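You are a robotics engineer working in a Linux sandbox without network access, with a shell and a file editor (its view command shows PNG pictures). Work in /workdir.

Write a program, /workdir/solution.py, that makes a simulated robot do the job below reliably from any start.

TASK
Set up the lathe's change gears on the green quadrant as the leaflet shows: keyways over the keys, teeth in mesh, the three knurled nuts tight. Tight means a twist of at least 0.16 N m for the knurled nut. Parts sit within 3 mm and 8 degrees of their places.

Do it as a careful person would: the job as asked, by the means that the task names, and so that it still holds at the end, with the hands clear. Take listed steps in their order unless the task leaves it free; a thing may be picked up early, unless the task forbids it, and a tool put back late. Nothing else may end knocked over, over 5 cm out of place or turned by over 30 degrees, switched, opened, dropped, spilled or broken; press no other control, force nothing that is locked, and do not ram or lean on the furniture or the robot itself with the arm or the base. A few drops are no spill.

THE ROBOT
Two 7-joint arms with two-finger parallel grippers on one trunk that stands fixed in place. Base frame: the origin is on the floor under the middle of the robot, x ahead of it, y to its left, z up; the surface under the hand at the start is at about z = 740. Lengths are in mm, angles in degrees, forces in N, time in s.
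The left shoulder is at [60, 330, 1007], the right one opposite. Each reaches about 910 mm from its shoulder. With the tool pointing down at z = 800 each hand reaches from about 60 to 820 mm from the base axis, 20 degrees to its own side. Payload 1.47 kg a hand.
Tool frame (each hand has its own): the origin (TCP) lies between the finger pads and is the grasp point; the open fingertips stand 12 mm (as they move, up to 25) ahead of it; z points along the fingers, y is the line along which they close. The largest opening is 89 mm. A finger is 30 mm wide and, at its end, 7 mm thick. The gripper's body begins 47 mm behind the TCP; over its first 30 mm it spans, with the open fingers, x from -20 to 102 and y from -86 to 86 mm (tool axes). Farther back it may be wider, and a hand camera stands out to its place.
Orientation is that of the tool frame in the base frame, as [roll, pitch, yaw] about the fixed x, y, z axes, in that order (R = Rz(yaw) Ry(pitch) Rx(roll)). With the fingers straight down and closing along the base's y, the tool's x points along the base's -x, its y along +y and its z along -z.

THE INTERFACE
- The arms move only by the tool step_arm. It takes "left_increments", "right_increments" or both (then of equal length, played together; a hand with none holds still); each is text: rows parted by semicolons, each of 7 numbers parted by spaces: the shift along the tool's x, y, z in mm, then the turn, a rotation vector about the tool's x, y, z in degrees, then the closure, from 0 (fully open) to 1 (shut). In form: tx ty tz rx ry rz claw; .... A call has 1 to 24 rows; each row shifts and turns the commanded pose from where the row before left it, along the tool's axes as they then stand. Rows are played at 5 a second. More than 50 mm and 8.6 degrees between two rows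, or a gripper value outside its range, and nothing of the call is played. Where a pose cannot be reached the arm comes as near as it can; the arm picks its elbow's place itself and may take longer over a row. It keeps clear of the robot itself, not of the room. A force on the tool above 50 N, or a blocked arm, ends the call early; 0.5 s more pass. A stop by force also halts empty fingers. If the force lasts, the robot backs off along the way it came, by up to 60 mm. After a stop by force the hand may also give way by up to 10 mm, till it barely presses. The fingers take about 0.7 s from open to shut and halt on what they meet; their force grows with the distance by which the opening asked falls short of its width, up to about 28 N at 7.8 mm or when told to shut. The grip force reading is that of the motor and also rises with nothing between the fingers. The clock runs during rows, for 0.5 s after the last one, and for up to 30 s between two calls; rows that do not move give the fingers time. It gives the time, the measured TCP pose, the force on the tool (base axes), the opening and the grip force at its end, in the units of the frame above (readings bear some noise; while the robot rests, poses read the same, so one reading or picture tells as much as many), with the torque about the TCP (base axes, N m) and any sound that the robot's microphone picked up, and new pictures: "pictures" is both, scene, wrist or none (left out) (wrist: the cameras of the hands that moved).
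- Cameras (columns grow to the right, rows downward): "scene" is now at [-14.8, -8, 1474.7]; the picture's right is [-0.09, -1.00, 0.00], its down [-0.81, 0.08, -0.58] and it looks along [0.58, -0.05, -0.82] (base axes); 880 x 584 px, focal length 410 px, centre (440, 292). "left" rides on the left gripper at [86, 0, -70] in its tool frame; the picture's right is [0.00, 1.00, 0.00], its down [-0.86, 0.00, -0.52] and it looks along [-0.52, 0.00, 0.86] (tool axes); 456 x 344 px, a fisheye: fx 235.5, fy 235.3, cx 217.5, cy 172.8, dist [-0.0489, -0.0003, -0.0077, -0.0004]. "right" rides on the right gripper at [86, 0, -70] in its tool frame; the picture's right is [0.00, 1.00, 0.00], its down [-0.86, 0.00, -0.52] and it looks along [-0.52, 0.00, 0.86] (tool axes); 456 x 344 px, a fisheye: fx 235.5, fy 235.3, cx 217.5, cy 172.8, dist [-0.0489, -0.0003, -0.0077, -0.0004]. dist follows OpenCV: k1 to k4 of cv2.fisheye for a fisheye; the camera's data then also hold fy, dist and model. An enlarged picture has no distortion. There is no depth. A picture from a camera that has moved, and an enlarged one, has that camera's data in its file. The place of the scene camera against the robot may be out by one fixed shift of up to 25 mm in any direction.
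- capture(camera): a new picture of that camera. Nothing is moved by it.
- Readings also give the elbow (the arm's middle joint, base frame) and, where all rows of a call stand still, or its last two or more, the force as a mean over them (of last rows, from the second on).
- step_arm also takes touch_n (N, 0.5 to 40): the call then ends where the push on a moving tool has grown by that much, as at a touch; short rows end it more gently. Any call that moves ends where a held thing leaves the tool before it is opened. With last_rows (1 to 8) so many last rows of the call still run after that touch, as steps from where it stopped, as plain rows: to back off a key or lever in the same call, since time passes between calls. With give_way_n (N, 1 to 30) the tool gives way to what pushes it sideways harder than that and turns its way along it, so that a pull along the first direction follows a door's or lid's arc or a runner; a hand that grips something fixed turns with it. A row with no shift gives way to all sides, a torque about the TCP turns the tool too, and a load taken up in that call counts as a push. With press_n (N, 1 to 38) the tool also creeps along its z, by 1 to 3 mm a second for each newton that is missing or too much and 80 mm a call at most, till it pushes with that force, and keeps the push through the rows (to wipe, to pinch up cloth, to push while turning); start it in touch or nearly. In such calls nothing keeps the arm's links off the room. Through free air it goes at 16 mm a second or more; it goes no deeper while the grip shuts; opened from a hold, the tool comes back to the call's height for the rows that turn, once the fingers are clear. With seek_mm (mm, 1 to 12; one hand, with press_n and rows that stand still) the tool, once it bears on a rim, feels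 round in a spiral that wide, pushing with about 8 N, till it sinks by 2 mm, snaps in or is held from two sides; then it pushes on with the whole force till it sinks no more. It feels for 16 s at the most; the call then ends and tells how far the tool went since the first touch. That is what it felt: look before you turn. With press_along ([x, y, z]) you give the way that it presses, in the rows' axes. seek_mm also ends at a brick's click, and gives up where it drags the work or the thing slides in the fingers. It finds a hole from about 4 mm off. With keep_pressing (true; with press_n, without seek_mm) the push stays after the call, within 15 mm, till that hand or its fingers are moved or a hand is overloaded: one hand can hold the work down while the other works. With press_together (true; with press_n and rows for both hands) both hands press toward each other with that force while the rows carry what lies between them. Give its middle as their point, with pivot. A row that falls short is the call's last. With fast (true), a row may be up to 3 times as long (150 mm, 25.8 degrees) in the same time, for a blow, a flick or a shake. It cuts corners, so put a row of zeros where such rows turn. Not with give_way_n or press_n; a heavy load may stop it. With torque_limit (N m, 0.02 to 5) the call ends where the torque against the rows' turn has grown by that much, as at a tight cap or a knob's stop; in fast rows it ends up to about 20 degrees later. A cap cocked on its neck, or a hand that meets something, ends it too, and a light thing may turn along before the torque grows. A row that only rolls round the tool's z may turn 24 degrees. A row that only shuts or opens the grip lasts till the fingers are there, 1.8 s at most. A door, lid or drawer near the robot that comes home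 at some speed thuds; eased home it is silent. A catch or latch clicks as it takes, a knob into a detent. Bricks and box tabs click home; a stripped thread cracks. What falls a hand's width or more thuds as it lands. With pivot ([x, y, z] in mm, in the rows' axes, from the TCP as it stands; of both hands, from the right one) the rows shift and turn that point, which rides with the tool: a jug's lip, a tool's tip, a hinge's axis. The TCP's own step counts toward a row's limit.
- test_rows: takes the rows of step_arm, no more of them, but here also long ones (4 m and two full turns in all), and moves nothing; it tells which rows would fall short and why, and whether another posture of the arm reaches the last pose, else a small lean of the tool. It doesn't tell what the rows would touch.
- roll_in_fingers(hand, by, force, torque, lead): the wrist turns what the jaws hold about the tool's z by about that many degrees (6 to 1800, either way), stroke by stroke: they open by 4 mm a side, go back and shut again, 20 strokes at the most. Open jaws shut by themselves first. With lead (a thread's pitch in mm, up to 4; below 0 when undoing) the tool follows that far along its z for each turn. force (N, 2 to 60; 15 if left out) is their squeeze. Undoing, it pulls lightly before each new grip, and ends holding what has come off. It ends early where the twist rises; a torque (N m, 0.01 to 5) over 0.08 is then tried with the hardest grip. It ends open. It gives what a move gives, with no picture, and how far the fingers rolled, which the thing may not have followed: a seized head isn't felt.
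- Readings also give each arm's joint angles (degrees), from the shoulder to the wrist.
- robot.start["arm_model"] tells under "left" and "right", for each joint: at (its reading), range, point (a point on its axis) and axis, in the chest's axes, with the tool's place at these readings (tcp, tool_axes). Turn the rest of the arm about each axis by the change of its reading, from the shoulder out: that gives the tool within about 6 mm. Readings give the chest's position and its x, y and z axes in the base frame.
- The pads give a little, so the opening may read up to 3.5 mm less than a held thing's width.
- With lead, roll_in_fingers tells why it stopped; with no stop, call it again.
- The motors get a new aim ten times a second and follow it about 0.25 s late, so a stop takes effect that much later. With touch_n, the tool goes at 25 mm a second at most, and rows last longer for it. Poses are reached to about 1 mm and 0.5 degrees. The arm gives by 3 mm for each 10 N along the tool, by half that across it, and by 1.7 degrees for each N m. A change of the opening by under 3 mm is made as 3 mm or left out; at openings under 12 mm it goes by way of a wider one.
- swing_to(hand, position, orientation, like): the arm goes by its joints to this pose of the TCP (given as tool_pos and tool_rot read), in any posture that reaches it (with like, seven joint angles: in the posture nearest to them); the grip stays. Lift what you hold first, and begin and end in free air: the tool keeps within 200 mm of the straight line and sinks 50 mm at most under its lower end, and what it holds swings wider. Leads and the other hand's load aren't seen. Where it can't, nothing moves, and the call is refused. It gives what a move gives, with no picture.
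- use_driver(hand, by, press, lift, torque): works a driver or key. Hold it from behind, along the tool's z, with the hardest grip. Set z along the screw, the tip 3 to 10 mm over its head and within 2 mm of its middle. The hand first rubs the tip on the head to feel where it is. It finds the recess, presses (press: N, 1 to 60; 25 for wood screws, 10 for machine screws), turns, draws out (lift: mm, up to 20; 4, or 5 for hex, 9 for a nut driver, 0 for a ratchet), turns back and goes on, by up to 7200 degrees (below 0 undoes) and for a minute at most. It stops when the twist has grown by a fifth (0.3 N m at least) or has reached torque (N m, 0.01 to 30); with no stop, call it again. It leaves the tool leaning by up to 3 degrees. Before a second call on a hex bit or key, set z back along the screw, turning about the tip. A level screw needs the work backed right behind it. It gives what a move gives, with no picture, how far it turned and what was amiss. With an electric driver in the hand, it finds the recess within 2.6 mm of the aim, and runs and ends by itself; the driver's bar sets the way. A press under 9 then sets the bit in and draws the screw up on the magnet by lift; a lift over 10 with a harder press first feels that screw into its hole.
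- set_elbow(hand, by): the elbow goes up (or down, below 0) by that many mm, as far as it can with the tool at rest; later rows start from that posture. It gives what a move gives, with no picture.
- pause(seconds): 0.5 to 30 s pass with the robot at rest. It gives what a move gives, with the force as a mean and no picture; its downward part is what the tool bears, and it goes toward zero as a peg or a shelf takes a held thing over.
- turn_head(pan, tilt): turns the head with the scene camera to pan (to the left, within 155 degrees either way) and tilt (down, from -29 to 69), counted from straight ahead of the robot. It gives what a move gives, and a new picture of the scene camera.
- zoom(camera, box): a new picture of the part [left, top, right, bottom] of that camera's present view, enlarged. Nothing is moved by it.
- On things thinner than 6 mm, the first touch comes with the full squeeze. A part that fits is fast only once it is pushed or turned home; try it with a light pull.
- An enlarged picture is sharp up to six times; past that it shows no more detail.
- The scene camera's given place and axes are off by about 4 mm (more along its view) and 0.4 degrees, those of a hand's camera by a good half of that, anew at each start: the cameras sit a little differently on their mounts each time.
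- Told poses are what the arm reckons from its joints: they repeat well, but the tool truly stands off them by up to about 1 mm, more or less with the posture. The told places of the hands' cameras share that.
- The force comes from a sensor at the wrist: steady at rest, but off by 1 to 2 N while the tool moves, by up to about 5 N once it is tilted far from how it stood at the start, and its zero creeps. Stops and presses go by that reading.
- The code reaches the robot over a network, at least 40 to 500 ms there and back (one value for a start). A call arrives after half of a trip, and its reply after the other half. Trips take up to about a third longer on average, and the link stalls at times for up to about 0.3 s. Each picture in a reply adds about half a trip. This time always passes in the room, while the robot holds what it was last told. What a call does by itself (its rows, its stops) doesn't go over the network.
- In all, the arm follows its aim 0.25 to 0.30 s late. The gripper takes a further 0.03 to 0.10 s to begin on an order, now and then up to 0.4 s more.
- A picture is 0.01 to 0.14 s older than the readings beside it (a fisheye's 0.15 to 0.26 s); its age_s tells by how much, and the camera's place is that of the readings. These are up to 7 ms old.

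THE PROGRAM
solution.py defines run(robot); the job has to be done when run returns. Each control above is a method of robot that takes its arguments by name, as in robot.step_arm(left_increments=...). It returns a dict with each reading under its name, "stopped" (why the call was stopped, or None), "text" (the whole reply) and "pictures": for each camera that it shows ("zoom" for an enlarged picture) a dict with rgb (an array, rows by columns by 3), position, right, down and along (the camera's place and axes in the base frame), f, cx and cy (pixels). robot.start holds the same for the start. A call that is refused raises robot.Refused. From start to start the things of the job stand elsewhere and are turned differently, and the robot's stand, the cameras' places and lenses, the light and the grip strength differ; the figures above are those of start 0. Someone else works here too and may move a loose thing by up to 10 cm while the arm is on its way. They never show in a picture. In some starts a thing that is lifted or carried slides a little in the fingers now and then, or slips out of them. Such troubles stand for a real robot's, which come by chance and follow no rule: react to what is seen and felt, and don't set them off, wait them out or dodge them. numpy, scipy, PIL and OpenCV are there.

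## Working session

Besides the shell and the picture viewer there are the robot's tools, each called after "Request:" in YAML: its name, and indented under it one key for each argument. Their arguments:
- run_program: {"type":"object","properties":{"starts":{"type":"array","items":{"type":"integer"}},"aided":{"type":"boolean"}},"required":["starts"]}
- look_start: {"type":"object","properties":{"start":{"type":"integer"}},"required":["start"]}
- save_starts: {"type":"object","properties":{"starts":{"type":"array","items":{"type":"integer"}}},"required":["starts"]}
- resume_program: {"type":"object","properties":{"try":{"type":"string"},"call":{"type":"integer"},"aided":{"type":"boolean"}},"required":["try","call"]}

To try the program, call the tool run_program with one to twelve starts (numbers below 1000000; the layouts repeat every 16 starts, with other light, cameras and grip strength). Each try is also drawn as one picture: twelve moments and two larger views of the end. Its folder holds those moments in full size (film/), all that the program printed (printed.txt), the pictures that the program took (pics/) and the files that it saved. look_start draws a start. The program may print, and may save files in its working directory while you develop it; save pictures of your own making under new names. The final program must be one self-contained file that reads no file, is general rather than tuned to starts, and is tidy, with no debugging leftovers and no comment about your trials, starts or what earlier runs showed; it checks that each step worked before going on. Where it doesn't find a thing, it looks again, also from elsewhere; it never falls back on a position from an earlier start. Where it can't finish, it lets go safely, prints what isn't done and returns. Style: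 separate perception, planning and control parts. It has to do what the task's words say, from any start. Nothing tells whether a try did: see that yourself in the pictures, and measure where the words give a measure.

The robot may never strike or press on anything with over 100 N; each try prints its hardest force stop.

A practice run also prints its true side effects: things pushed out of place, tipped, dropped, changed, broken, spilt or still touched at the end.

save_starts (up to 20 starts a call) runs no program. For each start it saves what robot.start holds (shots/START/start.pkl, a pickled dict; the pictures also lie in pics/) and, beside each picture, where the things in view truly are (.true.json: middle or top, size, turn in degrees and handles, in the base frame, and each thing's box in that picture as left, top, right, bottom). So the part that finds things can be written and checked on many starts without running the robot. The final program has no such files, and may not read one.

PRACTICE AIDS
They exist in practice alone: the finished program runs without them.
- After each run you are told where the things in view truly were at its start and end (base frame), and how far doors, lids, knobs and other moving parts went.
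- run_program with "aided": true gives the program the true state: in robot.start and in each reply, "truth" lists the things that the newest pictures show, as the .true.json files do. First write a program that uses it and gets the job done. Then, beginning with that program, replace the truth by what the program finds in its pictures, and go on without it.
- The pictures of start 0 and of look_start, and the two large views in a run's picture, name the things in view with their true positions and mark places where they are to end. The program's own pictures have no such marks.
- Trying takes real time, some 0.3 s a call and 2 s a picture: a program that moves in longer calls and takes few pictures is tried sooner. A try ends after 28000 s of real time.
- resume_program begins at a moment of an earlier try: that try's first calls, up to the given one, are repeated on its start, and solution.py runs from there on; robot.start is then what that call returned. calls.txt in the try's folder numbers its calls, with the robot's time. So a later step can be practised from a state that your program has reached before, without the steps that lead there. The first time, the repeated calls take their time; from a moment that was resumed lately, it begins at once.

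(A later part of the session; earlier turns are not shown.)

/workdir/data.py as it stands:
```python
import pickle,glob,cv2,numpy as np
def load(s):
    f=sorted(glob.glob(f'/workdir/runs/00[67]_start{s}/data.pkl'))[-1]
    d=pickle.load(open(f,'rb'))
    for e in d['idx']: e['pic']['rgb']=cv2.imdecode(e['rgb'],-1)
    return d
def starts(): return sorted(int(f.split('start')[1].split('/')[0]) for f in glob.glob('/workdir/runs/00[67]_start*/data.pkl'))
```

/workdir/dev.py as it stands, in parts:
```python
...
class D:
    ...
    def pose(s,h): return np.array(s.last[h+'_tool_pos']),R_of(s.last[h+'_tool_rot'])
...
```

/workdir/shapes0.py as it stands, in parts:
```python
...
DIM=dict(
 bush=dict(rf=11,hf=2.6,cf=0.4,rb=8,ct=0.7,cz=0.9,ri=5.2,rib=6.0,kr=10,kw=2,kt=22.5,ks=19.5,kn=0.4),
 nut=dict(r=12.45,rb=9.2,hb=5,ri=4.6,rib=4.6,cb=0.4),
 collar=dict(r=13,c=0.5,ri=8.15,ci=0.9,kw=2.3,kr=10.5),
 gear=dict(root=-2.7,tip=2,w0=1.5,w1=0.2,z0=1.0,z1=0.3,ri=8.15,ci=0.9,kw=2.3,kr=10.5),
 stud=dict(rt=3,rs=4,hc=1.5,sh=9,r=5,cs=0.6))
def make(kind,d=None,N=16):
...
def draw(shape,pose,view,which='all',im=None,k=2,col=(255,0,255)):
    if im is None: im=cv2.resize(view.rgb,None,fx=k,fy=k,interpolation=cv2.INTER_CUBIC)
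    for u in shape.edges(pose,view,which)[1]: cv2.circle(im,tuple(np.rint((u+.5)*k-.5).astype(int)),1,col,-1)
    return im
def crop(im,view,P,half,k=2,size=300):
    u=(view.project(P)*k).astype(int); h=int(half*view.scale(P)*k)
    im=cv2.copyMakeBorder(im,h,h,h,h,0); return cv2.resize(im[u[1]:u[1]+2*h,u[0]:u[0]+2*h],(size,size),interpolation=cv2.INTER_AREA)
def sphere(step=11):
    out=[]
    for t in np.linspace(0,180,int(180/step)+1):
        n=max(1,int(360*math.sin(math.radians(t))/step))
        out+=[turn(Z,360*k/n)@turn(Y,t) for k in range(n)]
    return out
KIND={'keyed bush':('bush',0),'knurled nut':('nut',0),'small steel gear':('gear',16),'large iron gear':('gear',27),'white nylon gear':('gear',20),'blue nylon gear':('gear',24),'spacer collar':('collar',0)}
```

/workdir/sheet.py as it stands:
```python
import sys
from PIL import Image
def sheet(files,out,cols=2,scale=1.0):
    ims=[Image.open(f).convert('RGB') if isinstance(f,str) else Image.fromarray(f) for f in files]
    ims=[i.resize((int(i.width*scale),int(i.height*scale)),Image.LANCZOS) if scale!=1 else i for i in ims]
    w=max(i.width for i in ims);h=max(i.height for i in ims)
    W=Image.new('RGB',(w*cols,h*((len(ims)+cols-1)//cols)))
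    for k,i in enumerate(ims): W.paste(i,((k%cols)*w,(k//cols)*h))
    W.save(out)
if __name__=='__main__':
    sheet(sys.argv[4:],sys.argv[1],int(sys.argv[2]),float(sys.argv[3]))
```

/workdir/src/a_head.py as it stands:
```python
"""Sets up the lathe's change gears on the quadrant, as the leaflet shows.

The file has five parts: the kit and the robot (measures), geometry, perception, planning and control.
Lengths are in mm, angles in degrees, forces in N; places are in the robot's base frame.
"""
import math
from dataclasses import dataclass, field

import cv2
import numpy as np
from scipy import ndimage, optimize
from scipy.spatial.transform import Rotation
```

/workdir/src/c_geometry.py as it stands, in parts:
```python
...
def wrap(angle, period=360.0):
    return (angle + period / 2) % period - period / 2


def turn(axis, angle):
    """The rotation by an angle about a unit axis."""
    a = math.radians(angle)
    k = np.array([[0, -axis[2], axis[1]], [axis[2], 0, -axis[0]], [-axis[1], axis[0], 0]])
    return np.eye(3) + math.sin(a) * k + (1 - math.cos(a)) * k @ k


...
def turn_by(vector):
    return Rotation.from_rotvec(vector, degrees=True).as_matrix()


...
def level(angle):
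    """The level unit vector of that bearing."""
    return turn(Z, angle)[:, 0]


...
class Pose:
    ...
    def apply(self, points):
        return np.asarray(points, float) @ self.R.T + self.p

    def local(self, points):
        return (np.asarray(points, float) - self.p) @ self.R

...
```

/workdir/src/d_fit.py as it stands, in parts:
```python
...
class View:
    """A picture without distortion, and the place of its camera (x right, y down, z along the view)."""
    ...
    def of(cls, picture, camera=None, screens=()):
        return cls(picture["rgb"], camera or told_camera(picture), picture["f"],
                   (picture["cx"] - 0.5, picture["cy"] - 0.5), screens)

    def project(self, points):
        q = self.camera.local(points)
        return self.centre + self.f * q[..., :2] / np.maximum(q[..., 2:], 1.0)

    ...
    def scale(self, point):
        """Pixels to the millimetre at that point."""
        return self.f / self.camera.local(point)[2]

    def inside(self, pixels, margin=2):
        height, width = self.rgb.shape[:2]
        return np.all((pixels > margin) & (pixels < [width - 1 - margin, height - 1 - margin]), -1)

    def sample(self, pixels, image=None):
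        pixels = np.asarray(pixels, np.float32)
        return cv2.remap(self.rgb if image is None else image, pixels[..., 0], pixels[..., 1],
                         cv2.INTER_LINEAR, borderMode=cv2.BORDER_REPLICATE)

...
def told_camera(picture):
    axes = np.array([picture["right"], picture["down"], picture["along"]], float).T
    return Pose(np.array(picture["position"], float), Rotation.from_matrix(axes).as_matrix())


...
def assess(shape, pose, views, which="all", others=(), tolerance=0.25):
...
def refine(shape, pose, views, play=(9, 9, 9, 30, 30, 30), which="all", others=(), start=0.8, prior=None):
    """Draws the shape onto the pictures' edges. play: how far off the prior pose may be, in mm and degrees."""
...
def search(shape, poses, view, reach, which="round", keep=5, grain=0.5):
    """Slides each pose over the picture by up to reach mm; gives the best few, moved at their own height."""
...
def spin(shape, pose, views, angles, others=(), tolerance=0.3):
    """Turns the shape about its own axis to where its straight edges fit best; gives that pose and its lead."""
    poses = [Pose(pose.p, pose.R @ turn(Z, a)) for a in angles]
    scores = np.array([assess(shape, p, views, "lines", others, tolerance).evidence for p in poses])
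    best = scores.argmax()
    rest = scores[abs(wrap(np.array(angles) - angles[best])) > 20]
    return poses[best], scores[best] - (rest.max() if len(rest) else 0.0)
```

View /workdir/my/a.png

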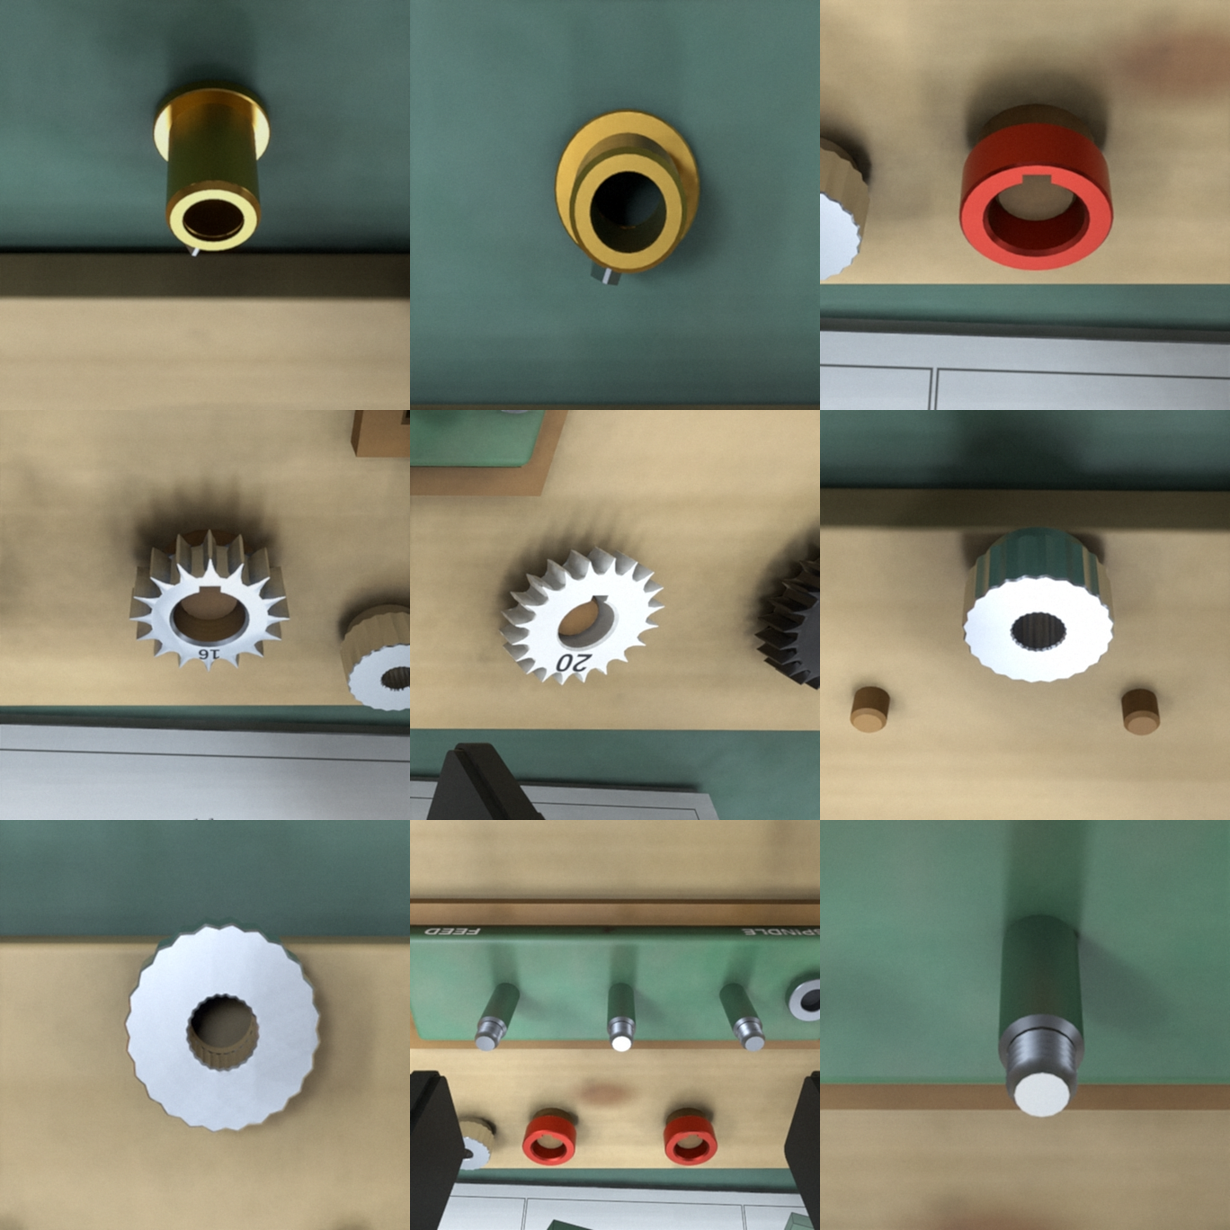

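```bash
cd /workdir; cat > t3.py <<'E'
from shapes0 import *
from data import *
from sheet import sheet
stud=make('stud')
def tool(e): return Pose(*e['pose'])
def disc(view,guess,reach=9):
    p=Pose(guess-34*Z)
    c=search(stud,[p],view,reach,keep=1,grain=0.35)[0]
    f=refine(stud,c,[view],(5,5,.01,.1,.1,.1),which='round',start=0.6)
    return f
ims=[]
for s in starts():
    d=load(s); q=np.array([t for t in d['truth'] if t['name']=='gear quadrant'][0]['centre'])
    for h in('left','right'):
        E=[e for e in d['idx'] if e['tag']=='studs' and e['hand']==h]
        if len(E)<3: continue
        obs=[]
        for e in E:
            v=View.of(e['pic']); im=None
            for k,dy in enumerate((43.5,0,-44)):
                g=np.array([q[0],q[1]+dy,800])
                if not v.inside(v.project(g),25): continue
                f=disc(v,g)
                im=draw(stud,f.pose,v,im=im)
                if f.quality>0.3: obs.append((e,v,k,v.project(f.pose.p+34*Z),f.quality))
            if s in(18,24): ims.append(im)
        def res(x):
            r=[]
            for e,v,k,u,_ in obs:
                cam=v.camera@Pose(x[:3],turn_by(x[3:6])); P=np.r_[x[6+2*k:8+2*k],800]
                qq=cam.local(P); r+=list((v.centre+v.f*qq[:2]/qq[2]-u)/v.scale(P)/0.15)
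            return np.r_[r,x[:3]/3,x[3:6]/0.3]
        x0=np.r_[np.zeros(6),q[0],q[1]+43.5,q[0],q[1],q[0],q[1]-44]
        o=optimize.least_squares(res,x0,loss='soft_l1'); x=o.x
        S=x[6:].reshape(3,2)-q[:2]
        mt=tool(E[0]).R.T@View.of(E[0]['pic']).camera.R@x[:3]
        print(s,h,len(obs),'rms %.2f max %.2f'%(np.sqrt((o.fun[:-6]**2).mean())*.15,abs(o.fun[:-6]).max()*.15),'mount',mt.round(1),x[3:6].round(2),'studs',S.round(1).ravel(),'d',(-np.diff(S[:,1])).round(2),'q %.2f'%min(o_[4] for o_ in obs))
sheet(ims[:8],'my/a.png',4,0.45)
E
python t3.py
```

```text
18 left 12 rms 0.03 max 0.08 mount [-2.2 -1.2  2.8] [-0.14  0.04 -0.02] studs [  0.6  44.    0.4   0.8   0.3 -43.5] d [43.26 44.26] q 0.46
18 right 12 rms 0.08 max 0.17 mount [-2.5  0.5  1. ] [0.02 0.13 0.08] studs [  0.2  43.1  -0.2  -0.2  -0.5 -44.5] d [43.33 44.32] q 0.44
19 left 12 rms 0.06 max 0.22 mount [ 1.   1.3 -1. ] [-0.14  0.02 -0.02] studs [  0.6  43.    0.6  -0.4   0.6 -44.8] d [43.39 44.47] q 0.46
19 right 12 rms 0.06 max 0.13 mount [-2.5 -0.  -1. ] [0.02 0.09 0.05] studs [ -0.4  42.6  -0.5  -0.6  -0.6 -44.9] d [43.2  44.22] q 0.42
23 left 12 rms 0.06 max 0.14 mount [ 2.3 -0.6  2.2] [ 0.24 -0.09  0.16] studs [ -0.2  43.1  -0.2   0.   -0.3 -44.1] d [43.04 44.07] q 0.42
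23 right 12 rms 0.14 max 0.39 mount [ 4.1  1.3 -4. ] [-0.2  -0.1  -0.09] studs [  0.8  41.4   0.8  -1.9   0.9 -46.4] d [43.25 44.52] q 0.36
24 right 12 rms 0.09 max 0.21 mount [-0.1  0.1  0.4] [-0.06  0.06  0.03] studs [  0.4  42.6   0.3  -0.3   0.3 -44.2] d [42.87 43.92] q 0.40
25 right 12 rms 0.08 max 0.17 mount [-2.5  1.   4.2] [0.03 0.04 0.  ] studs [ -0.2  43.   -0.2  -0.1  -0.2 -44.1] d [43.08 44.06] q 0.49
26 left 12 rms 0.03 max 0.07 mount [-1.7 -2.1  1.2] [-0.07  0.06  0.22] studs [  1.5  44.1   1.3   0.7   1.1 -43.8] d [43.44 44.48] q 0.45
26 right 12 rms 0.05 max 0.15 mount [3.9 0.7 2.7] [-0.19  0.16  0.07] studs [ -0.4  43.2  -0.5  -0.   -0.7 -44.2] d [43.24 44.21] q 0.51
28 right 12 rms 0.15 max 0.40 mount [0.8 0.6 0.1] [-0.01  0.13  0.08] studs [ -0.5  43.6  -0.5   0.3  -0.4 -44.1] d [43.35 44.34] q 0.44
29 left 12 rms 0.06 max 0.12 mount [2.1 2.  0.2] [-0.14 -0.02  0.17] studs [  0.6  43.5   0.6   0.1   0.5 -44.3] d [43.35 44.4 ] q 0.42
29 right 12 rms 0.04 max 0.12 mount [-0.7 -0.2  0.3] [ 0.04 -0.08 -0.04] studs [  0.   44.1   0.2   0.8   0.4 -43.5] d [43.27 44.3 ] q 0.37
30 right 12 rms 0.18 max 0.46 mount [ 3.2  0.7 -5. ] [-0.5  -0.07 -0.05] studs [  0.4  43.2   0.2  -0.3   0.2 -45. ] d [43.44 44.76] q 0.33
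31 left 12 rms 0.05 max 0.13 mount [-1.4  1.4  1.1] [ 0.06  0.45 -0.22] studs [  0.3  42.4   0.5  -0.8   0.7 -44.9] d [43.14 44.18] q 0.43
31 right 12 rms 0.05 max 0.11 mount [-3.9 -0.2  1.9] [-0.14  0.2   0.11] studs [  0.1  43.1  -0.   -0.   -0.2 -44.1] d [43.12 44.05] q 0.42
```

```bash
cd /workdir; cat > t4.py <<'E'
from shapes0 import *
from data import *
from sheet import sheet
ims=[];seen=set()
for s in starts():
    d=load(s); P=[e for e in d['idx'] if e['tag']=='part']
    for a,b in zip(P[::2],P[1::2]):
        t=a['thing']; kind,N=KIND[t['name']]
        if kind!='gear' or N in seen: continue
        seen.add(N); c=np.array(t['centre'])
        for e in (a,b):
            v=View.of(e['pic'])
            g=np.linspace(-35,35,420); xx,yy=np.meshgrid(-g,-g,indexing='ij')
            u=v.project(np.stack([c[0]+xx,c[1]+yy,0*xx+771],-1))
            ims.append(v.sample(u)); print(s,N)
sheet(ims,'my/a.png',4,0.8)
E
python t4.py
```

```text
18 27
18 27
18 20
18 20
18 16
18 16
18 24
18 24
```

View /workdir/my/a.png

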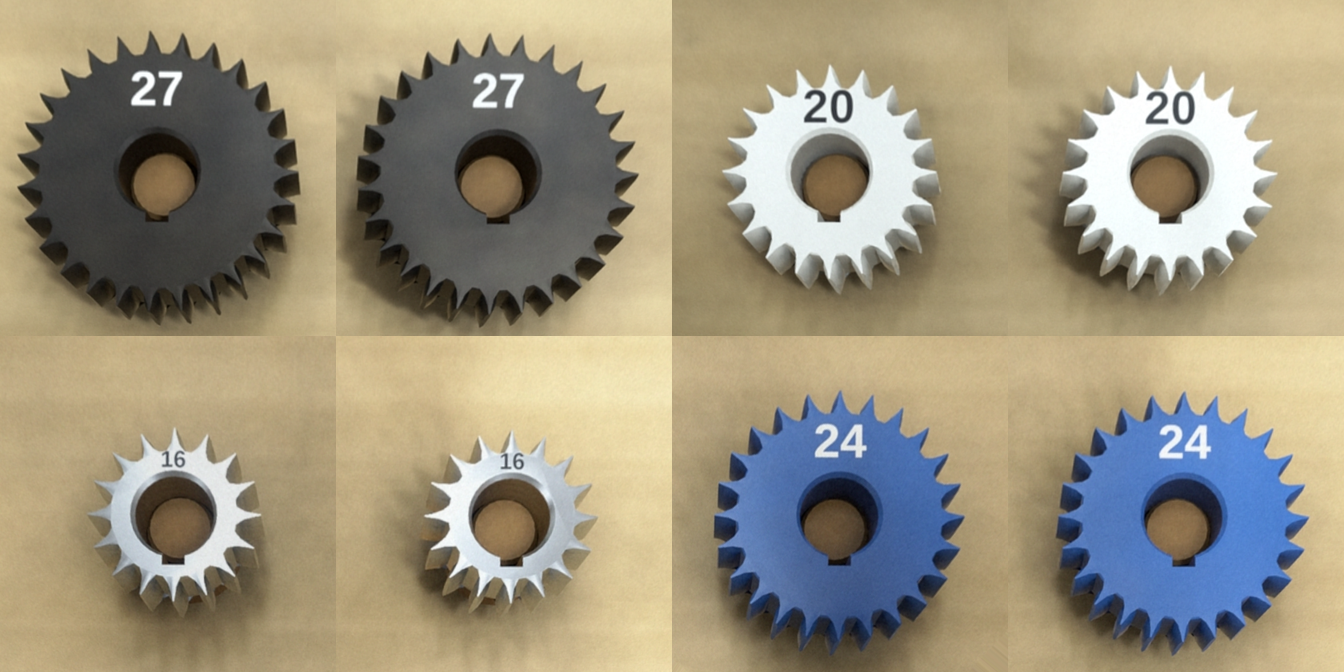

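```bash
cd /workdir; ls runs/002_start3/pics runs/003_start0/pics pics | head -80
```

```text
pics:

runs/002_start3/pics:
000_left.json
000_left.png
000_right.json
000_right.png
000_scene.json
000_scene.png
001_scene.json
001_scene.png
002_zoom.json
002_zoom.png
003_zoom.json
003_zoom.png
004_zoom.json
004_zoom.png
005_zoom.json
005_zoom.png
006_zoom.json
006_zoom.png
007_zoom.json
007_zoom.png
008_zoom.json
008_zoom.png
009_zoom.json
009_zoom.png

runs/003_start0/pics:
000_left.json
000_left.png
000_right.json
000_right.png
000_scene.json
000_scene.png
004_scene.json
004_scene.png
005_scene.json
005_scene.png
006_scene.json
006_scene.png
009_right.json
009_right.png
010_zoom.json
010_zoom.png
011_zoom.json
011_zoom.png
014_zoom.json
014_zoom.png
016_zoom.json
016_zoom.png
020_zoom.json
020_zoom.png
022_zoom.json
022_zoom.png
026_zoom.json
026_zoom.png
028_zoom.json
028_zoom.png
031_zoom.json
031_zoom.png
034_zoom.json
034_zoom.png
037_zoom.json
037_zoom.png
040_zoom.json
040_zoom.png
043_zoom.json
043_zoom.png
046_zoom.json
046_zoom.png
092_right.json
092_right.png
```

```bash
cd /workdir; python sheet.py my/a.png 3 0.55 runs/002_start3/pics/00[2-7]_zoom.png
```

```text
(no output)
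```

View /workdir/my/a.png

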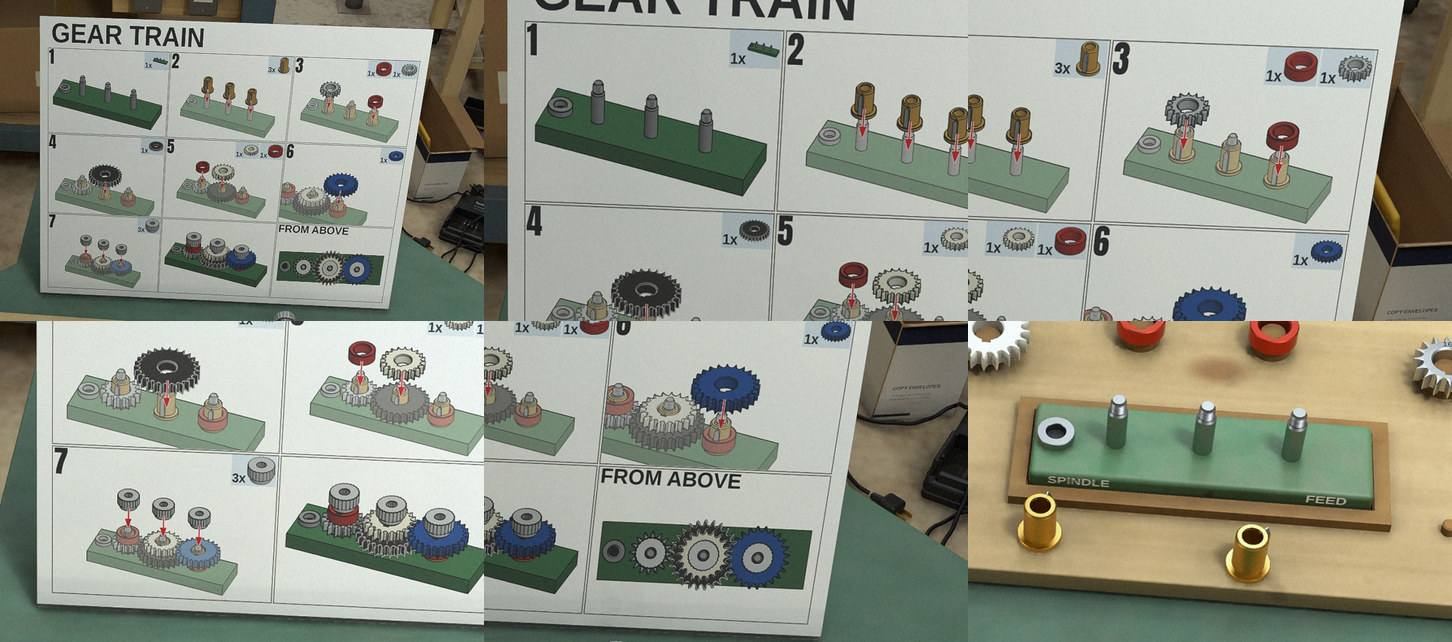

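```bash
cd /workdir; cat > t5.py <<'E'
from shapes0 import *
from data import *
stud=make('stud')
def disc(view,guess,reach=9):
    c=search(stud,[Pose(guess-34*Z)],view,reach,keep=1,grain=0.35)[0]
    return refine(stud,c,[view],(5,5,.01,.1,.1,.1),which='round',start=0.6)
out=[]
for s in starts():
    d=load(s); q=np.array([t for t in d['truth'] if t['name']=='gear quadrant'][0]['centre'])
    for h in('left','right'):
        E=[e for e in d['idx'] if e['tag']=='studs' and e['hand']==h]
        if len(E)<4: continue
        obs=[]
        for e in E:
            v=View.of(e['pic'])
            for k,dy in enumerate((43.25,0,-44.25)):
                g=np.array([q[0],q[1]+dy,800])
                if not v.inside(v.project(g),25): continue
                f=disc(v,g)
                if f.quality>0.3: obs.append((e,v,dy,v.project(f.pose.p+34*Z),f.quality))
        def res(x):
            r=[]
            for e,v,dy,u,_ in obs:
                cam=v.camera@Pose(x[:3],turn_by(x[3:6])); P=np.r_[x[6:8],800]+dy*level(90+x[8])
                qq=cam.local(P); r+=list((v.centre+v.f*qq[:2]/qq[2]-u)/v.scale(P)/0.15)
            return np.r_[r,x[:3]/3,x[3:6]/0.3]
        o=optimize.least_squares(res,np.r_[np.zeros(6),q[:2],0],loss='soft_l1'); x=o.x; fix=Pose(x[:3],turn_by(x[3:6]))
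        mk=lambda e:View.of(e['pic'],told_camera(e['pic'])@fix)
        for dy in (43.25,0,-44.25):
            out.append(dict(s=s,kind='stud',N=0,pose=Pose(np.r_[x[6:8],766]+dy*level(90+x[8])),views=[mk(e) for e in E[:3]],t=dict(tilt=0)))
        P=[e for e in d['idx'] if e['tag']=='part' and e['hand']==h]
        for a,b in zip(P[::2],P[1::2]):
            t=a['thing']; kind,N=KIND[t['name']]; sh=make(kind,N=N); V=[mk(a),mk(b)]; c=np.array(t['centre'])
            if kind=='gear':
                cand=search(sh,[Pose(c-sh.middle,turn(Z,180+(90/27*-1 if N==27 else 0)))],V[0],8,'all')
                fits=[refine(sh,p,V,start=1.2) for p in cand]
            else:
                cand=search(sh,[Pose(c-R@sh.middle,R) for R in sphere()],V[0],8,keep=6)
                fits=[refine(sh,refine(sh,p,V[:1],(9,9,3,30,30,30),which='round').pose,V,which='round',start=1.5) for p in cand]
            f=max(fits,key=lambda f:f.evidence); pose=f.pose; lead=0
            if kind=='bush':
                pose,lead=spin(sh,pose,V,np.arange(0,360,3.)); f=refine(sh,pose,V,start=0.3); pose=f.pose
            print(s,h[0],kind,N or '',(pose.apply(sh.middle)-c).round(1),'z %.2f'%pose.p[2],'tilt %.1f/%d'%(pose.tilt,t['tilt']),'q %.2f'%(f.quality),('yaw %.1f lead %.1f'%(wrap(pose.heading+90-t['yaw']),lead) if kind!='nut' and t['tilt']<5 else ''))
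            out.append(dict(s=s,kind=kind,N=N,pose=pose,views=V,t=t,q=f.quality))
for o in out:
    o['views']=[(v.rgb,v.camera.p,v.camera.R,v.f,v.centre) for v in o['views']]; o['pose']=(o['pose'].p,o['pose'].R)
pickle.dump(out,open('my/cal.pkl','wb'))
E
python t5.py | awk '{print}' | column -c 200 | head -60
```

```text
bash: column: command not found
```

```bash
cd /workdir; python t5.py | paste - - | head -60
```

```text
18 l bush  [ 0.6  0.7 -1. ] z 750.79 tilt 98.4/99 q 0.58 	18 l gear 27 [ 0.8  0.7 -0.4] z 760.58 tilt 0.6/0 q 0.48 yaw -3.5 lead 0.0
18 l gear 20 [ 0.7  0.6 -0.2] z 760.77 tilt 0.6/0 q 0.59 yaw -0.4 lead 0.0	18 l nut  [0.1 0.7 0.3] z 739.84 tilt 2.1/0 q 0.46 
18 r bush  [ 0.  -0.4 -0.3] z 753.68 tilt 0.7/0 q 0.69 yaw -2.0 lead 11.6	18 r bush  [-0.2 -0.5 -0.6] z 739.42 tilt 0.4/0 q 0.69 yaw -0.2 lead 18.4
18 r gear 16 [-0.1 -0.5 -0.2] z 760.81 tilt 0.6/0 q 0.52 yaw -0.5 lead 0.0	18 r gear 24 [ 0.5 -1.  -1.7] z 759.33 tilt 0.6/0 q 0.57 yaw -0.6 lead 0.0
18 r nut  [ 0.1 -0.3 -0.4] z 739.06 tilt 0.4/0 q 0.36 	18 r nut  [ 0.1 -0.7 -1.2] z 738.30 tilt 0.2/0 q 0.45 
19 l bush  [ 0.6 -0.4 -0.1] z 753.87 tilt 0.2/0 q 0.66 yaw -0.4 lead 2.3	19 l bush  [ 0.9 -0.2 -0.9] z 739.11 tilt 0.3/0 q 0.67 yaw 1.2 lead 3.4
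19 l gear 27 [ 1.1 -0.3 -0.6] z 760.39 tilt 0.6/0 q 0.53 yaw -3.5 lead 0.0	19 l gear 20 [ 0.3 -0.3  0.6] z 761.61 tilt 0.9/0 q 0.60 yaw -0.2 lead 0.0
19 r bush  [-0.3 -0.6 -1.3] z 752.73 tilt 0.4/0 q 0.72 yaw 1.9 lead 4.7	19 r gear 16 [-0.9 -0.8 -0.3] z 760.73 tilt 0.8/0 q 0.58 yaw -0.3 lead 0.0
19 r gear 24 [-0.4 -0.7 -1.4] z 759.64 tilt 0.8/0 q 0.57 yaw -0.3 lead 0.0	19 r nut  [-0.5 -1.  -0.5] z 751.60 tilt 90.8/90 q 0.47 
19 r nut  [-0.9 -0.4 -0.5] z 752.96 tilt 1.1/0 q 0.39 	19 r nut  [-0.8 -0.4 -0.7] z 738.84 tilt 0.9/0 q 0.49 
23 l bush  [-0.2 -0.  -0.5] z 739.52 tilt 0.5/0 q 0.67 yaw -0.0 lead 0.5	23 l bush  [ 0.2 -0.1 -0.2] z 750.73 tilt 99.4/98 q 0.59 
23 l gear 27 [-0.1  0.4  0.1] z 761.07 tilt 0.7/0 q 0.49 yaw -3.5 lead 0.0	23 l gear 20 [ 0.   0.  -0.4] z 760.64 tilt 0.7/0 q 0.60 yaw -0.3 lead 0.0
23 l nut  [ 0.1 -0.2 -0.4] z 739.09 tilt 1.0/0 q 0.51 	23 r bush  [ 0.7 -1.6 -0.7] z 739.35 tilt 0.7/0 q 0.63 yaw -0.0 lead 13.6
23 r gear 16 [ 1.3 -2.5 -1.3] z 759.67 tilt 0.8/0 q 0.58 yaw -0.3 lead 0.0	23 r gear 24 [ 0.6 -2.4 -0.6] z 760.36 tilt 0.6/0 q 0.52 yaw -0.1 lead 0.0
23 r nut  [ 0.7 -2.4  0.7] z 743.57 tilt 18.2/19 q 0.42 	23 r nut  [ 0.5 -1.7 -0.8] z 738.71 tilt 0.1/0 q 0.46 
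24 r bush  [ 0.8 -0.1 -1.2] z 749.68 tilt 98.8/98 q 0.51 	24 r bush  [ 1.3 -0.8 -2.7] z 737.27 tilt 0.7/0 q 0.68 yaw -1.2 lead 0.5
24 r nut  [ 0.6 -0.4 -1.1] z 752.40 tilt 0.9/0 q 0.50 	24 r nut  [ 1.2 -0.7 -1.9] z 751.58 tilt 1.0/0 q 0.51 
24 r nut  [ 0.2 -0.2 -0. ] z 739.46 tilt 1.2/0 q 0.49 	25 r bush  [ 0.4  0.  -1.8] z 750.23 tilt 99.6/99 q 0.68 
25 r nut  [ 0.  -0.4 -0.1] z 739.39 tilt 1.2/0 q 0.47 	25 r nut  [ 0.7 -0.5 -1.4] z 752.06 tilt 0.6/0 q 0.47 
25 r nut  [-0.7 -0.   2.3] z 756.77 tilt 178.4/180 q 0.40 	26 l bush  [ 1.3  0.4 -0.3] z 753.74 tilt 0.2/0 q 0.62 yaw 0.1 lead 21.0
26 l bush  [ 1.7  0.9 -0.9] z 753.09 tilt 0.2/0 q 0.68 yaw -0.1 lead 21.9	26 l bush  [ 1.7  0.5 -1.2] z 738.76 tilt 0.4/0 q 0.67 yaw 0.6 lead 10.3
26 r nut  [-0.5 -0.  -0.4] z 753.14 tilt 1.7/0 q 0.45 	26 r nut  [-0.2 -0.1 -0.5] z 739.04 tilt 1.2/0 q 0.48 
26 r nut  [-0.5 -0.2 -0.4] z 739.10 tilt 1.2/0 q 0.45 	28 r bush  [ 0.2  0.4 -1.9] z 738.09 tilt 0.4/0 q 0.71 yaw 1.1 lead 12.0
28 r nut  [ 0.9  0.2 -2.2] z 737.32 tilt 0.8/0 q 0.47 	28 r nut  [-1.5  0.9  0.1] z 752.35 tilt 92.2/90 q 0.45 
28 r nut  [-0.3  0.4 -0. ] z 739.48 tilt 1.1/0 q 0.48 	29 l bush  [ 1.   0.2 -0.6] z 739.45 tilt 0.8/0 q 0.55 yaw -1.4 lead 15.3
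29 l bush  [ 1.  -0.  -0.8] z 739.21 tilt 0.3/0 q 0.69 yaw 0.5 lead 12.5	29 l bush  [ 0.9  0.3 -0.6] z 750.14 tilt 98.3/99 q 0.51 
29 l gear 27 [ 1.6  0.2 -1.9] z 759.08 tilt 0.3/0 q 0.50 yaw -3.5 lead 0.0	29 l gear 20 [ 0.6 -0.  -0.1] z 760.94 tilt 0.8/0 q 0.62 yaw -0.3 lead 0.0
29 r gear 16 [ 0.3  0.7 -0.3] z 760.71 tilt 0.8/0 q 0.54 yaw -0.1 lead 0.0	29 r gear 24 [ 1.1  0.2 -2.2] z 758.81 tilt 0.4/0 q 0.57 yaw 0.1 lead 0.0
29 r nut  [ 0.8  1.2 -1.8] z 737.67 tilt 0.4/0 q 0.52 	29 r nut  [ 0.7  1.2 -0.4] z 747.55 tilt 56.9/58 q 0.50 
29 r nut  [ 0.3  0.8 -0.6] z 738.90 tilt 1.3/0 q 0.49 	30 r nut  [-0.  -0.  -0.1] z 751.86 tilt 89.9/90 q 0.40 
30 r nut  [ 0.3 -0.2  0.1] z 739.60 tilt 1.2/0 q 0.46 	30 r nut  [-0.2 -0.2  0.1] z 753.09 tilt 90.0/90 q 0.44 
31 l bush  [ 0.7 -0.4 -0.8] z 739.25 tilt 0.1/0 q 0.66 yaw 0.8 lead 20.8	31 l bush  [ 1.3 -0.7 -0.4] z 750.57 tilt 99.6/99 q 0.56 
31 l gear 27 [ 0.9 -0.8 -0. ] z 760.96 tilt 0.7/0 q 0.48 yaw -3.3 lead 0.0	31 l gear 20 [ 0.7 -0.6  0.4] z 761.36 tilt 0.7/0 q 0.56 yaw 0.1 lead 0.0
31 r bush  [ 0.1 -0.2 -0.9] z 753.07 tilt 0.3/0 q 0.71 yaw -0.5 lead 15.7	31 r gear 16 [ 0. -0. -0.] z 760.99 tilt 0.5/0 q 0.59 yaw -0.3 lead 0.0
31 r gear 24 [ 0.9 -0.3 -1.5] z 759.49 tilt 0.4/0 q 0.60 yaw -0.3 lead 0.0	31 r nut  [ 0.2  0.2 -0.3] z 753.18 tilt 1.1/0 q 0.48 
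31 r nut  [-0.5  0.7  0.5] z 755.01 tilt 178.8/180 q 0.39 	31 r nut  [ 0.6 -0.1 -1.3] z 752.18 tilt 0.3/0 q 0.44 
```

```bash
cd /workdir; cat > t6.py <<'E'
from shapes0 import *
import pickle,sys
D=pickle.load(open('my/cal.pkl','rb'))
def items(kind,N=None,n=14):
    L=[o for o in D if o['kind']==kind and (N is None or o['N']==N)]
    L=sorted(L,key=lambda o:-abs(math.sin(math.radians(o['t']['tilt']/2))))[:n//3]+L[::max(1,len(L)//n)][:n-n//3]
    return [[o['N'],Pose(*o['pose']),View(v[0],Pose(v[1],v[2]),v[3],v[4])] for o in L for v in o['views'][:2]]
def go(kind,fixed,N=None,n=12):
    I=items(kind,N,n); d=dict(DIM[kind])
    def score(d):
        S={N:make(kind,d,N) for N in {i[0] for i in I}}
        return np.mean([assess(S[N],p,[v],tolerance=0.12).evidence for N,p,v in I])
    for it,step in enumerate((0.3,0.2,0.12,0.08,0.05,0.05)):
        for i in I: i[1]=refine(make(kind,d,i[0]),i[1],[i[2]],(3,3,3,2,2,2),start=0.35).pose
        best=score(d)
        for k in d:
            if k in fixed: continue
            for sg in (1,-1):
                while True:
                    e=dict(d); e[k]=round(d[k]+sg*step,2); s=score(e)
                    if s>best+0.02 and abs(e[k]-DIM[kind][k])<1.6: best,d=s,e
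                    else: break
        print(kind,N,it,'%.1f'%best,flush=True)
    print(d)
    ims=[crop(draw(make(kind,d,N),p,v),v,p.apply(make(kind,d,N).middle),make(kind,d,N).radius+7,size=440) for N,p,v in I[::max(1,len(I)//6)][:6]]
    from sheet import sheet; sheet(ims,'my/%s.png'%kind,3)
go(*eval(sys.argv[1]))
E
(python t6.py "'bush',['rf']" | tail -2; python t6.py "'stud',['r']" | tail -2) & (python t6.py "'nut',['r']" | tail -2;  python t6.py "'gear',['tip'],None,8" | tail -2); wait
```

```text
nut None 5 28.4
{'r': 12.45, 'rb': 9.63, 'hb': 5.12, 'ri': 4.47, 'rib': 4.92, 'cb': 0.1}
bush None 5 97.5
{'rf': 11, 'hf': 2.97, 'cf': 0.03, 'rb': 8, 'ct': 0.75, 'cz': 1.4, 'ri': 5.15, 'rib': 6.17, 'kr': 10.2, 'kw': 2.08, 'kt': 23.0, 'ks': 19.8, 'kn': 0.35}
gear None 5 127.0
{'root': -2.33, 'tip': 2, 'w0': 1.25, 'w1': 0.03, 'z0': 0.07, 'z1': 0.48, 'ri': 8.15, 'ci': 0.82, 'kw': 2.3, 'kr': 10.5}
stud None 5 27.7
{'rt': 2.92, 'rs': 3.95, 'hc': 0.83, 'sh': 8.7, 'r': 5, 'cs': 0.78}
```

```bash
cd /workdir; python sheet.py my/a.png 2 0.6 my/bush.png my/nut.png my/gear.png my/stud.png
```

```text
(no output)
```

View /workdir/my/a.png

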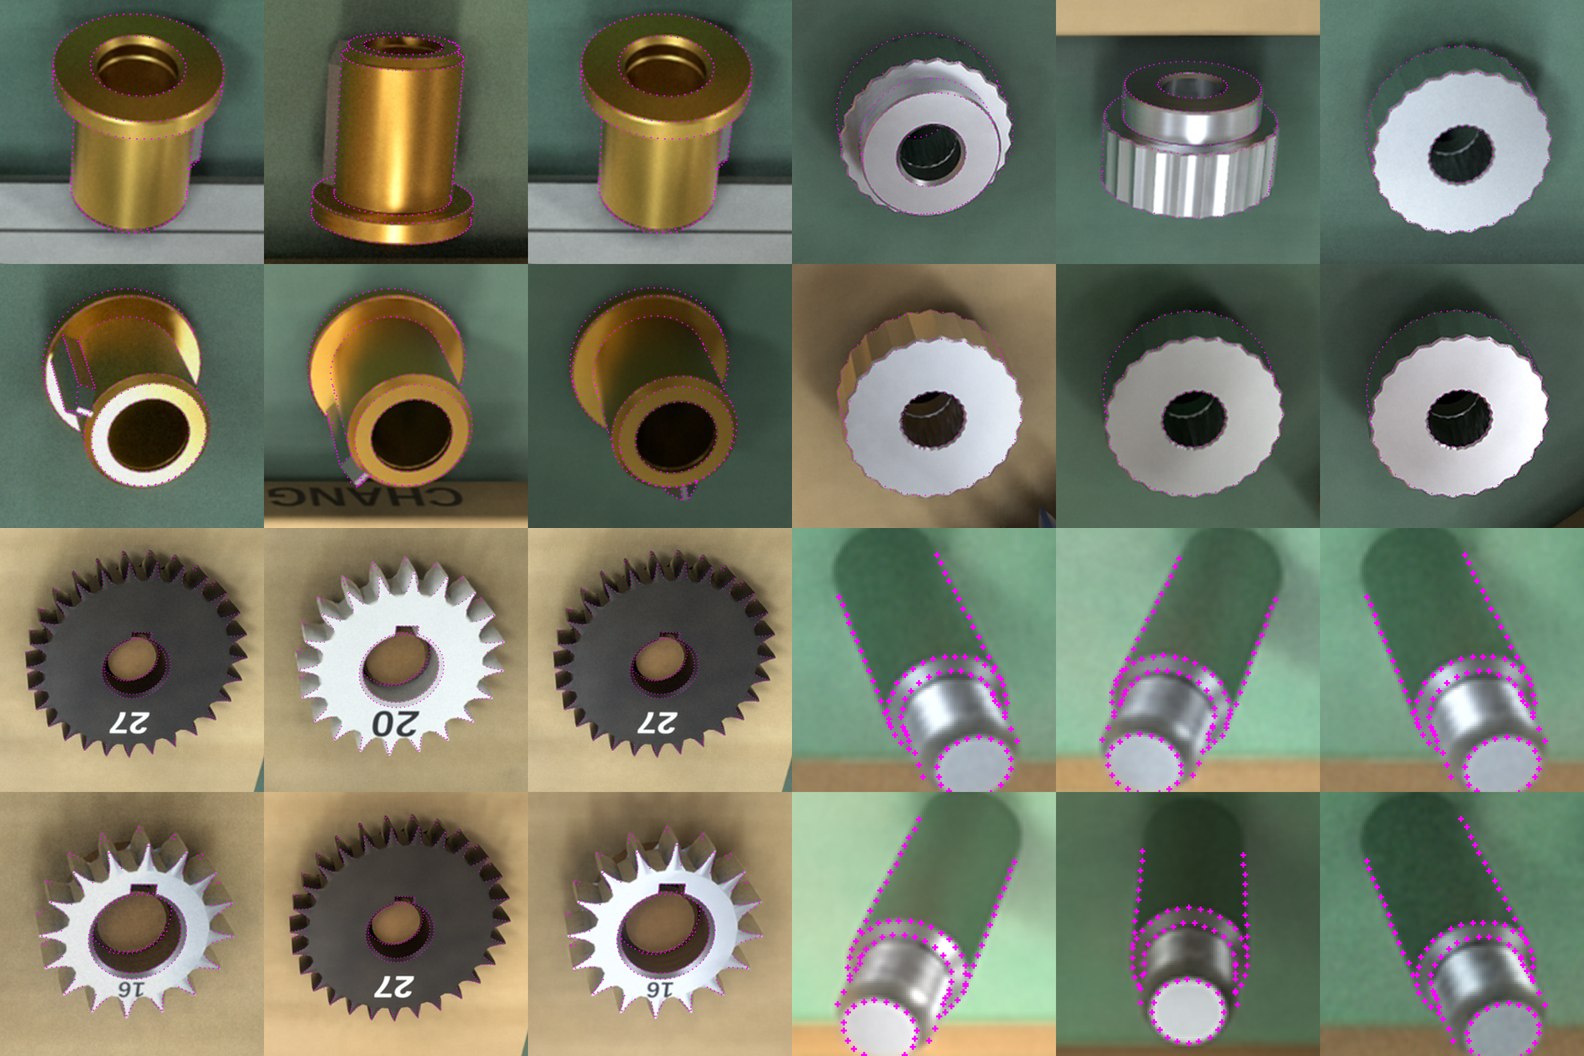

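```bash
cd /workdir; python - <<'E'
import pickle
s=pickle.load(open('/workdir/shots/0/start.pkl','rb'))
p=s['pictures']['right']; print({k:v for k,v in p.items() if k!='rgb'})
print(s['arm_model']['right'])
print([k for k in s])
z=pickle.load(open('runs/003_start0/q0.pkl','rb')); print({k:v for k,v in z['pic'].items() if k!='rgb'}); print(z['truth'])
E
```

```text
{'position': array([ 416.8, -364.1, 1148.2]), 'right': array([ 7.e-04,  1.e+00, -6.e-04]), 'down': array([ 8.564e-01, -3.000e-04,  5.164e-01]), 'along': array([ 5.164e-01, -8.000e-04, -8.564e-01]), 'f': 235.5, 'cx': 217.5, 'cy': 172.8, 'fy': 235.3, 'dist': array([-0.0489, -0.0003, -0.0077, -0.0004]), 'model': 'fisheye', 'age_s': 0.203}
{'at': [-87.3, -25.54, 67.26, 105.22, 23.5, 85.63, 155.89], 'range': [[-175.0, 175.0], [-116.0, 118.0], [-175.0, 175.0], [-3.0, 181.0], [-175.0, 175.0], [-95.0, 178.0], [-175.0, 175.0]], 'point': [[60.0, -330.0, 0.0], [60.0, -330.0, 0.0], [54.0, -203.8, 264.4], [103.3, -219.8, 273.1], [432.5, -333.3, 318.0], [432.5, -333.3, 318.0], [501.9, -364.4, 221.0]], 'axis': [[0.0, 0.0, 1.0], [0.9989, 0.0471, 0.0], [-0.0203, 0.4307, 0.9023], [0.3469, 0.8494, -0.3976], [0.9101, -0.4073, -0.076], [0.4085, 0.9128, 0.0], [0.0002, -0.0001, -1.0]], 'slides': [False, False, False, False, False, False, False], 'tcp': [502.0, -364.4, 71.2], 'tool_axes': [[-1.0, -0.0001, -0.0002], [-0.0001, 1.0, -0.0001], [0.0002, -0.0001, -1.0]]}
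['stopped', 'text', 'time', 'left_tool_pos', 'left_tool_rot', 'left_wrist_force', 'left_moment', 'left_grip_width', 'left_grasp_force', 'left_joint angles', 'left_elbow', 'right_tool_pos', 'right_tool_rot', 'right_wrist_force', 'right_moment', 'right_grip_width', 'right_grasp_force', 'right_joint angles', 'right_elbow', 'chest position', 'chest axes', 'head pan, tilt', 'pictures', 'arm_model']
{'position': array([454.8, -18.9, 910.5]), 'right': array([ 5.e-04,  1.e+00, -5.e-04]), 'down': array([ 8.565e-01, -2.000e-04,  5.163e-01]), 'along': array([ 5.163e-01, -8.000e-04, -8.565e-01]), 'f': 468.2, 'cx': 232.1, 'cy': 196.5, 'age_s': 0.212}
[{'name': 'keyed bush', 'centre': [438.0, 228.0, 752.0], 'size': [22.0, 22.0, 24.0], 'yaw': 135.0, 'tilt': 0, 'foot_top_z': [740.0, 764.0]}, {'name': 'keyed bush', 'centre': [452.0, 145.0, 752.0], 'size': [22.0, 22.0, 24.0], 'yaw': -102.0, 'tilt': 0, 'foot_top_z': [740.0, 764.0]}, {'name': 'keyed bush', 'centre': [432.0, -101.0, 752.0], 'size': [22.0, 22.0, 24.0], 'yaw': 70.0, 'tilt': 0, 'foot_top_z': [740.0, 764.0]}, {'name': 'small steel gear', 'centre': [610.0, -145.0, 766.0], 'size': [36.0, 36.0, 10.0], 'yaw': -90.0, 'tilt': 0, 'foot_top_z': [761.0, 771.0]}, {'name': 'large iron gear', 'centre': [605.0, 185.0, 766.0], 'size': [58.0, 58.0, 10.0], 'yaw': -90.0, 'tilt': 0, 'foot_top_z': [761.0, 771.0]}, {'name': 'white nylon gear', 'centre': [610.0, 95.0, 766.0], 'size': [44.0, 44.0, 10.0], 'yaw': -90.0, 'tilt': 0, 'foot_top_z': [761.0, 771.0]}, {'name': 'blue nylon gear', 'centre': [605.0, -225.0, 766.0], 'size': [52.0, 52.0, 10.0], 'yaw': -90.0, 'tilt': 0, 'foot_top_z': [761.0, 771.0]}, {'name': 'spacer collar', 'centre': [627.0, 15.0, 766.0], 'size': [25.0, 25.0, 10.0], 'yaw': -90.0, 'tilt': 0, 'foot_top_z': [761.0, 771.0]}, {'name':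 'spacer collar', 'centre': [627.0, -55.0, 766.0], 'size': [25.0, 25.0, 10.0], 'yaw': -90.0, 'tilt': 0, 'foot_top_z': [761.0, 771.0]}, {'name': 'knurled nut', 'centre': [474.0, -218.0, 761.0], 'size': [25.0, 25.0, 15.0], 'yaw': -35.0, 'tilt': 0, 'foot_top_z': [754.0, 769.0]}, {'name': 'knurled nut', 'centre': [633.0, -98.0, 761.0], 'size': [25.0, 25.0, 15.0], 'yaw': 9.0, 'tilt': 0, 'foot_top_z': [754.0, 769.0]}, {'name': 'knurled nut', 'centre': [554.0, -288.0, 747.0], 'size': [25.0, 25.0, 15.0], 'yaw': -103.0, 'tilt': 0, 'foot_top_z': [740.0, 755.0]}, {'name': 'gear quadrant', 'centre': [540.0, -20.0, 777.0], 'size': [170.0, 48.0, 46.0], 'yaw': -90.0, 'tilt': 0, 'foot_top_z': [754.0, 800.0]}, {'name': 'change gears kit board', 'centre': [565.0, -20.0, 752.0], 'size': [510.0, 200.0, 25.0], 'yaw': -90.0, 'tilt': 0, 'foot_top_z': [740.0, 765.0]}, {'name': 'gear train leaflet', 'centre': [792.0, -15.0, 873.0], 'size': [420.0, 193.0, 265.0], 'yaw': -93.0, 'tilt': 0, 'foot_top_z': [740.0, 1005.0]}, {'name': 'orange t-shirt', 'centre': [534.0, -422.0, 777.0], 'corners': [[582.0, -340.0, 746.0], [473.0, -328.0, 745.0], [499.0, -496.0, 742.0], [608.0, -510.0, 742.0]], 'top_z': 865.0, 'own_corners': [[462.0, -421.0, 741.0], [533.0, -408.0, 742.0], [586.0, -511.0, 741.0], [485.0, -348.0, 742.0]], 'lies_open': 0.18, 'neck': [623.0, -433.0, 745.0]}]
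```

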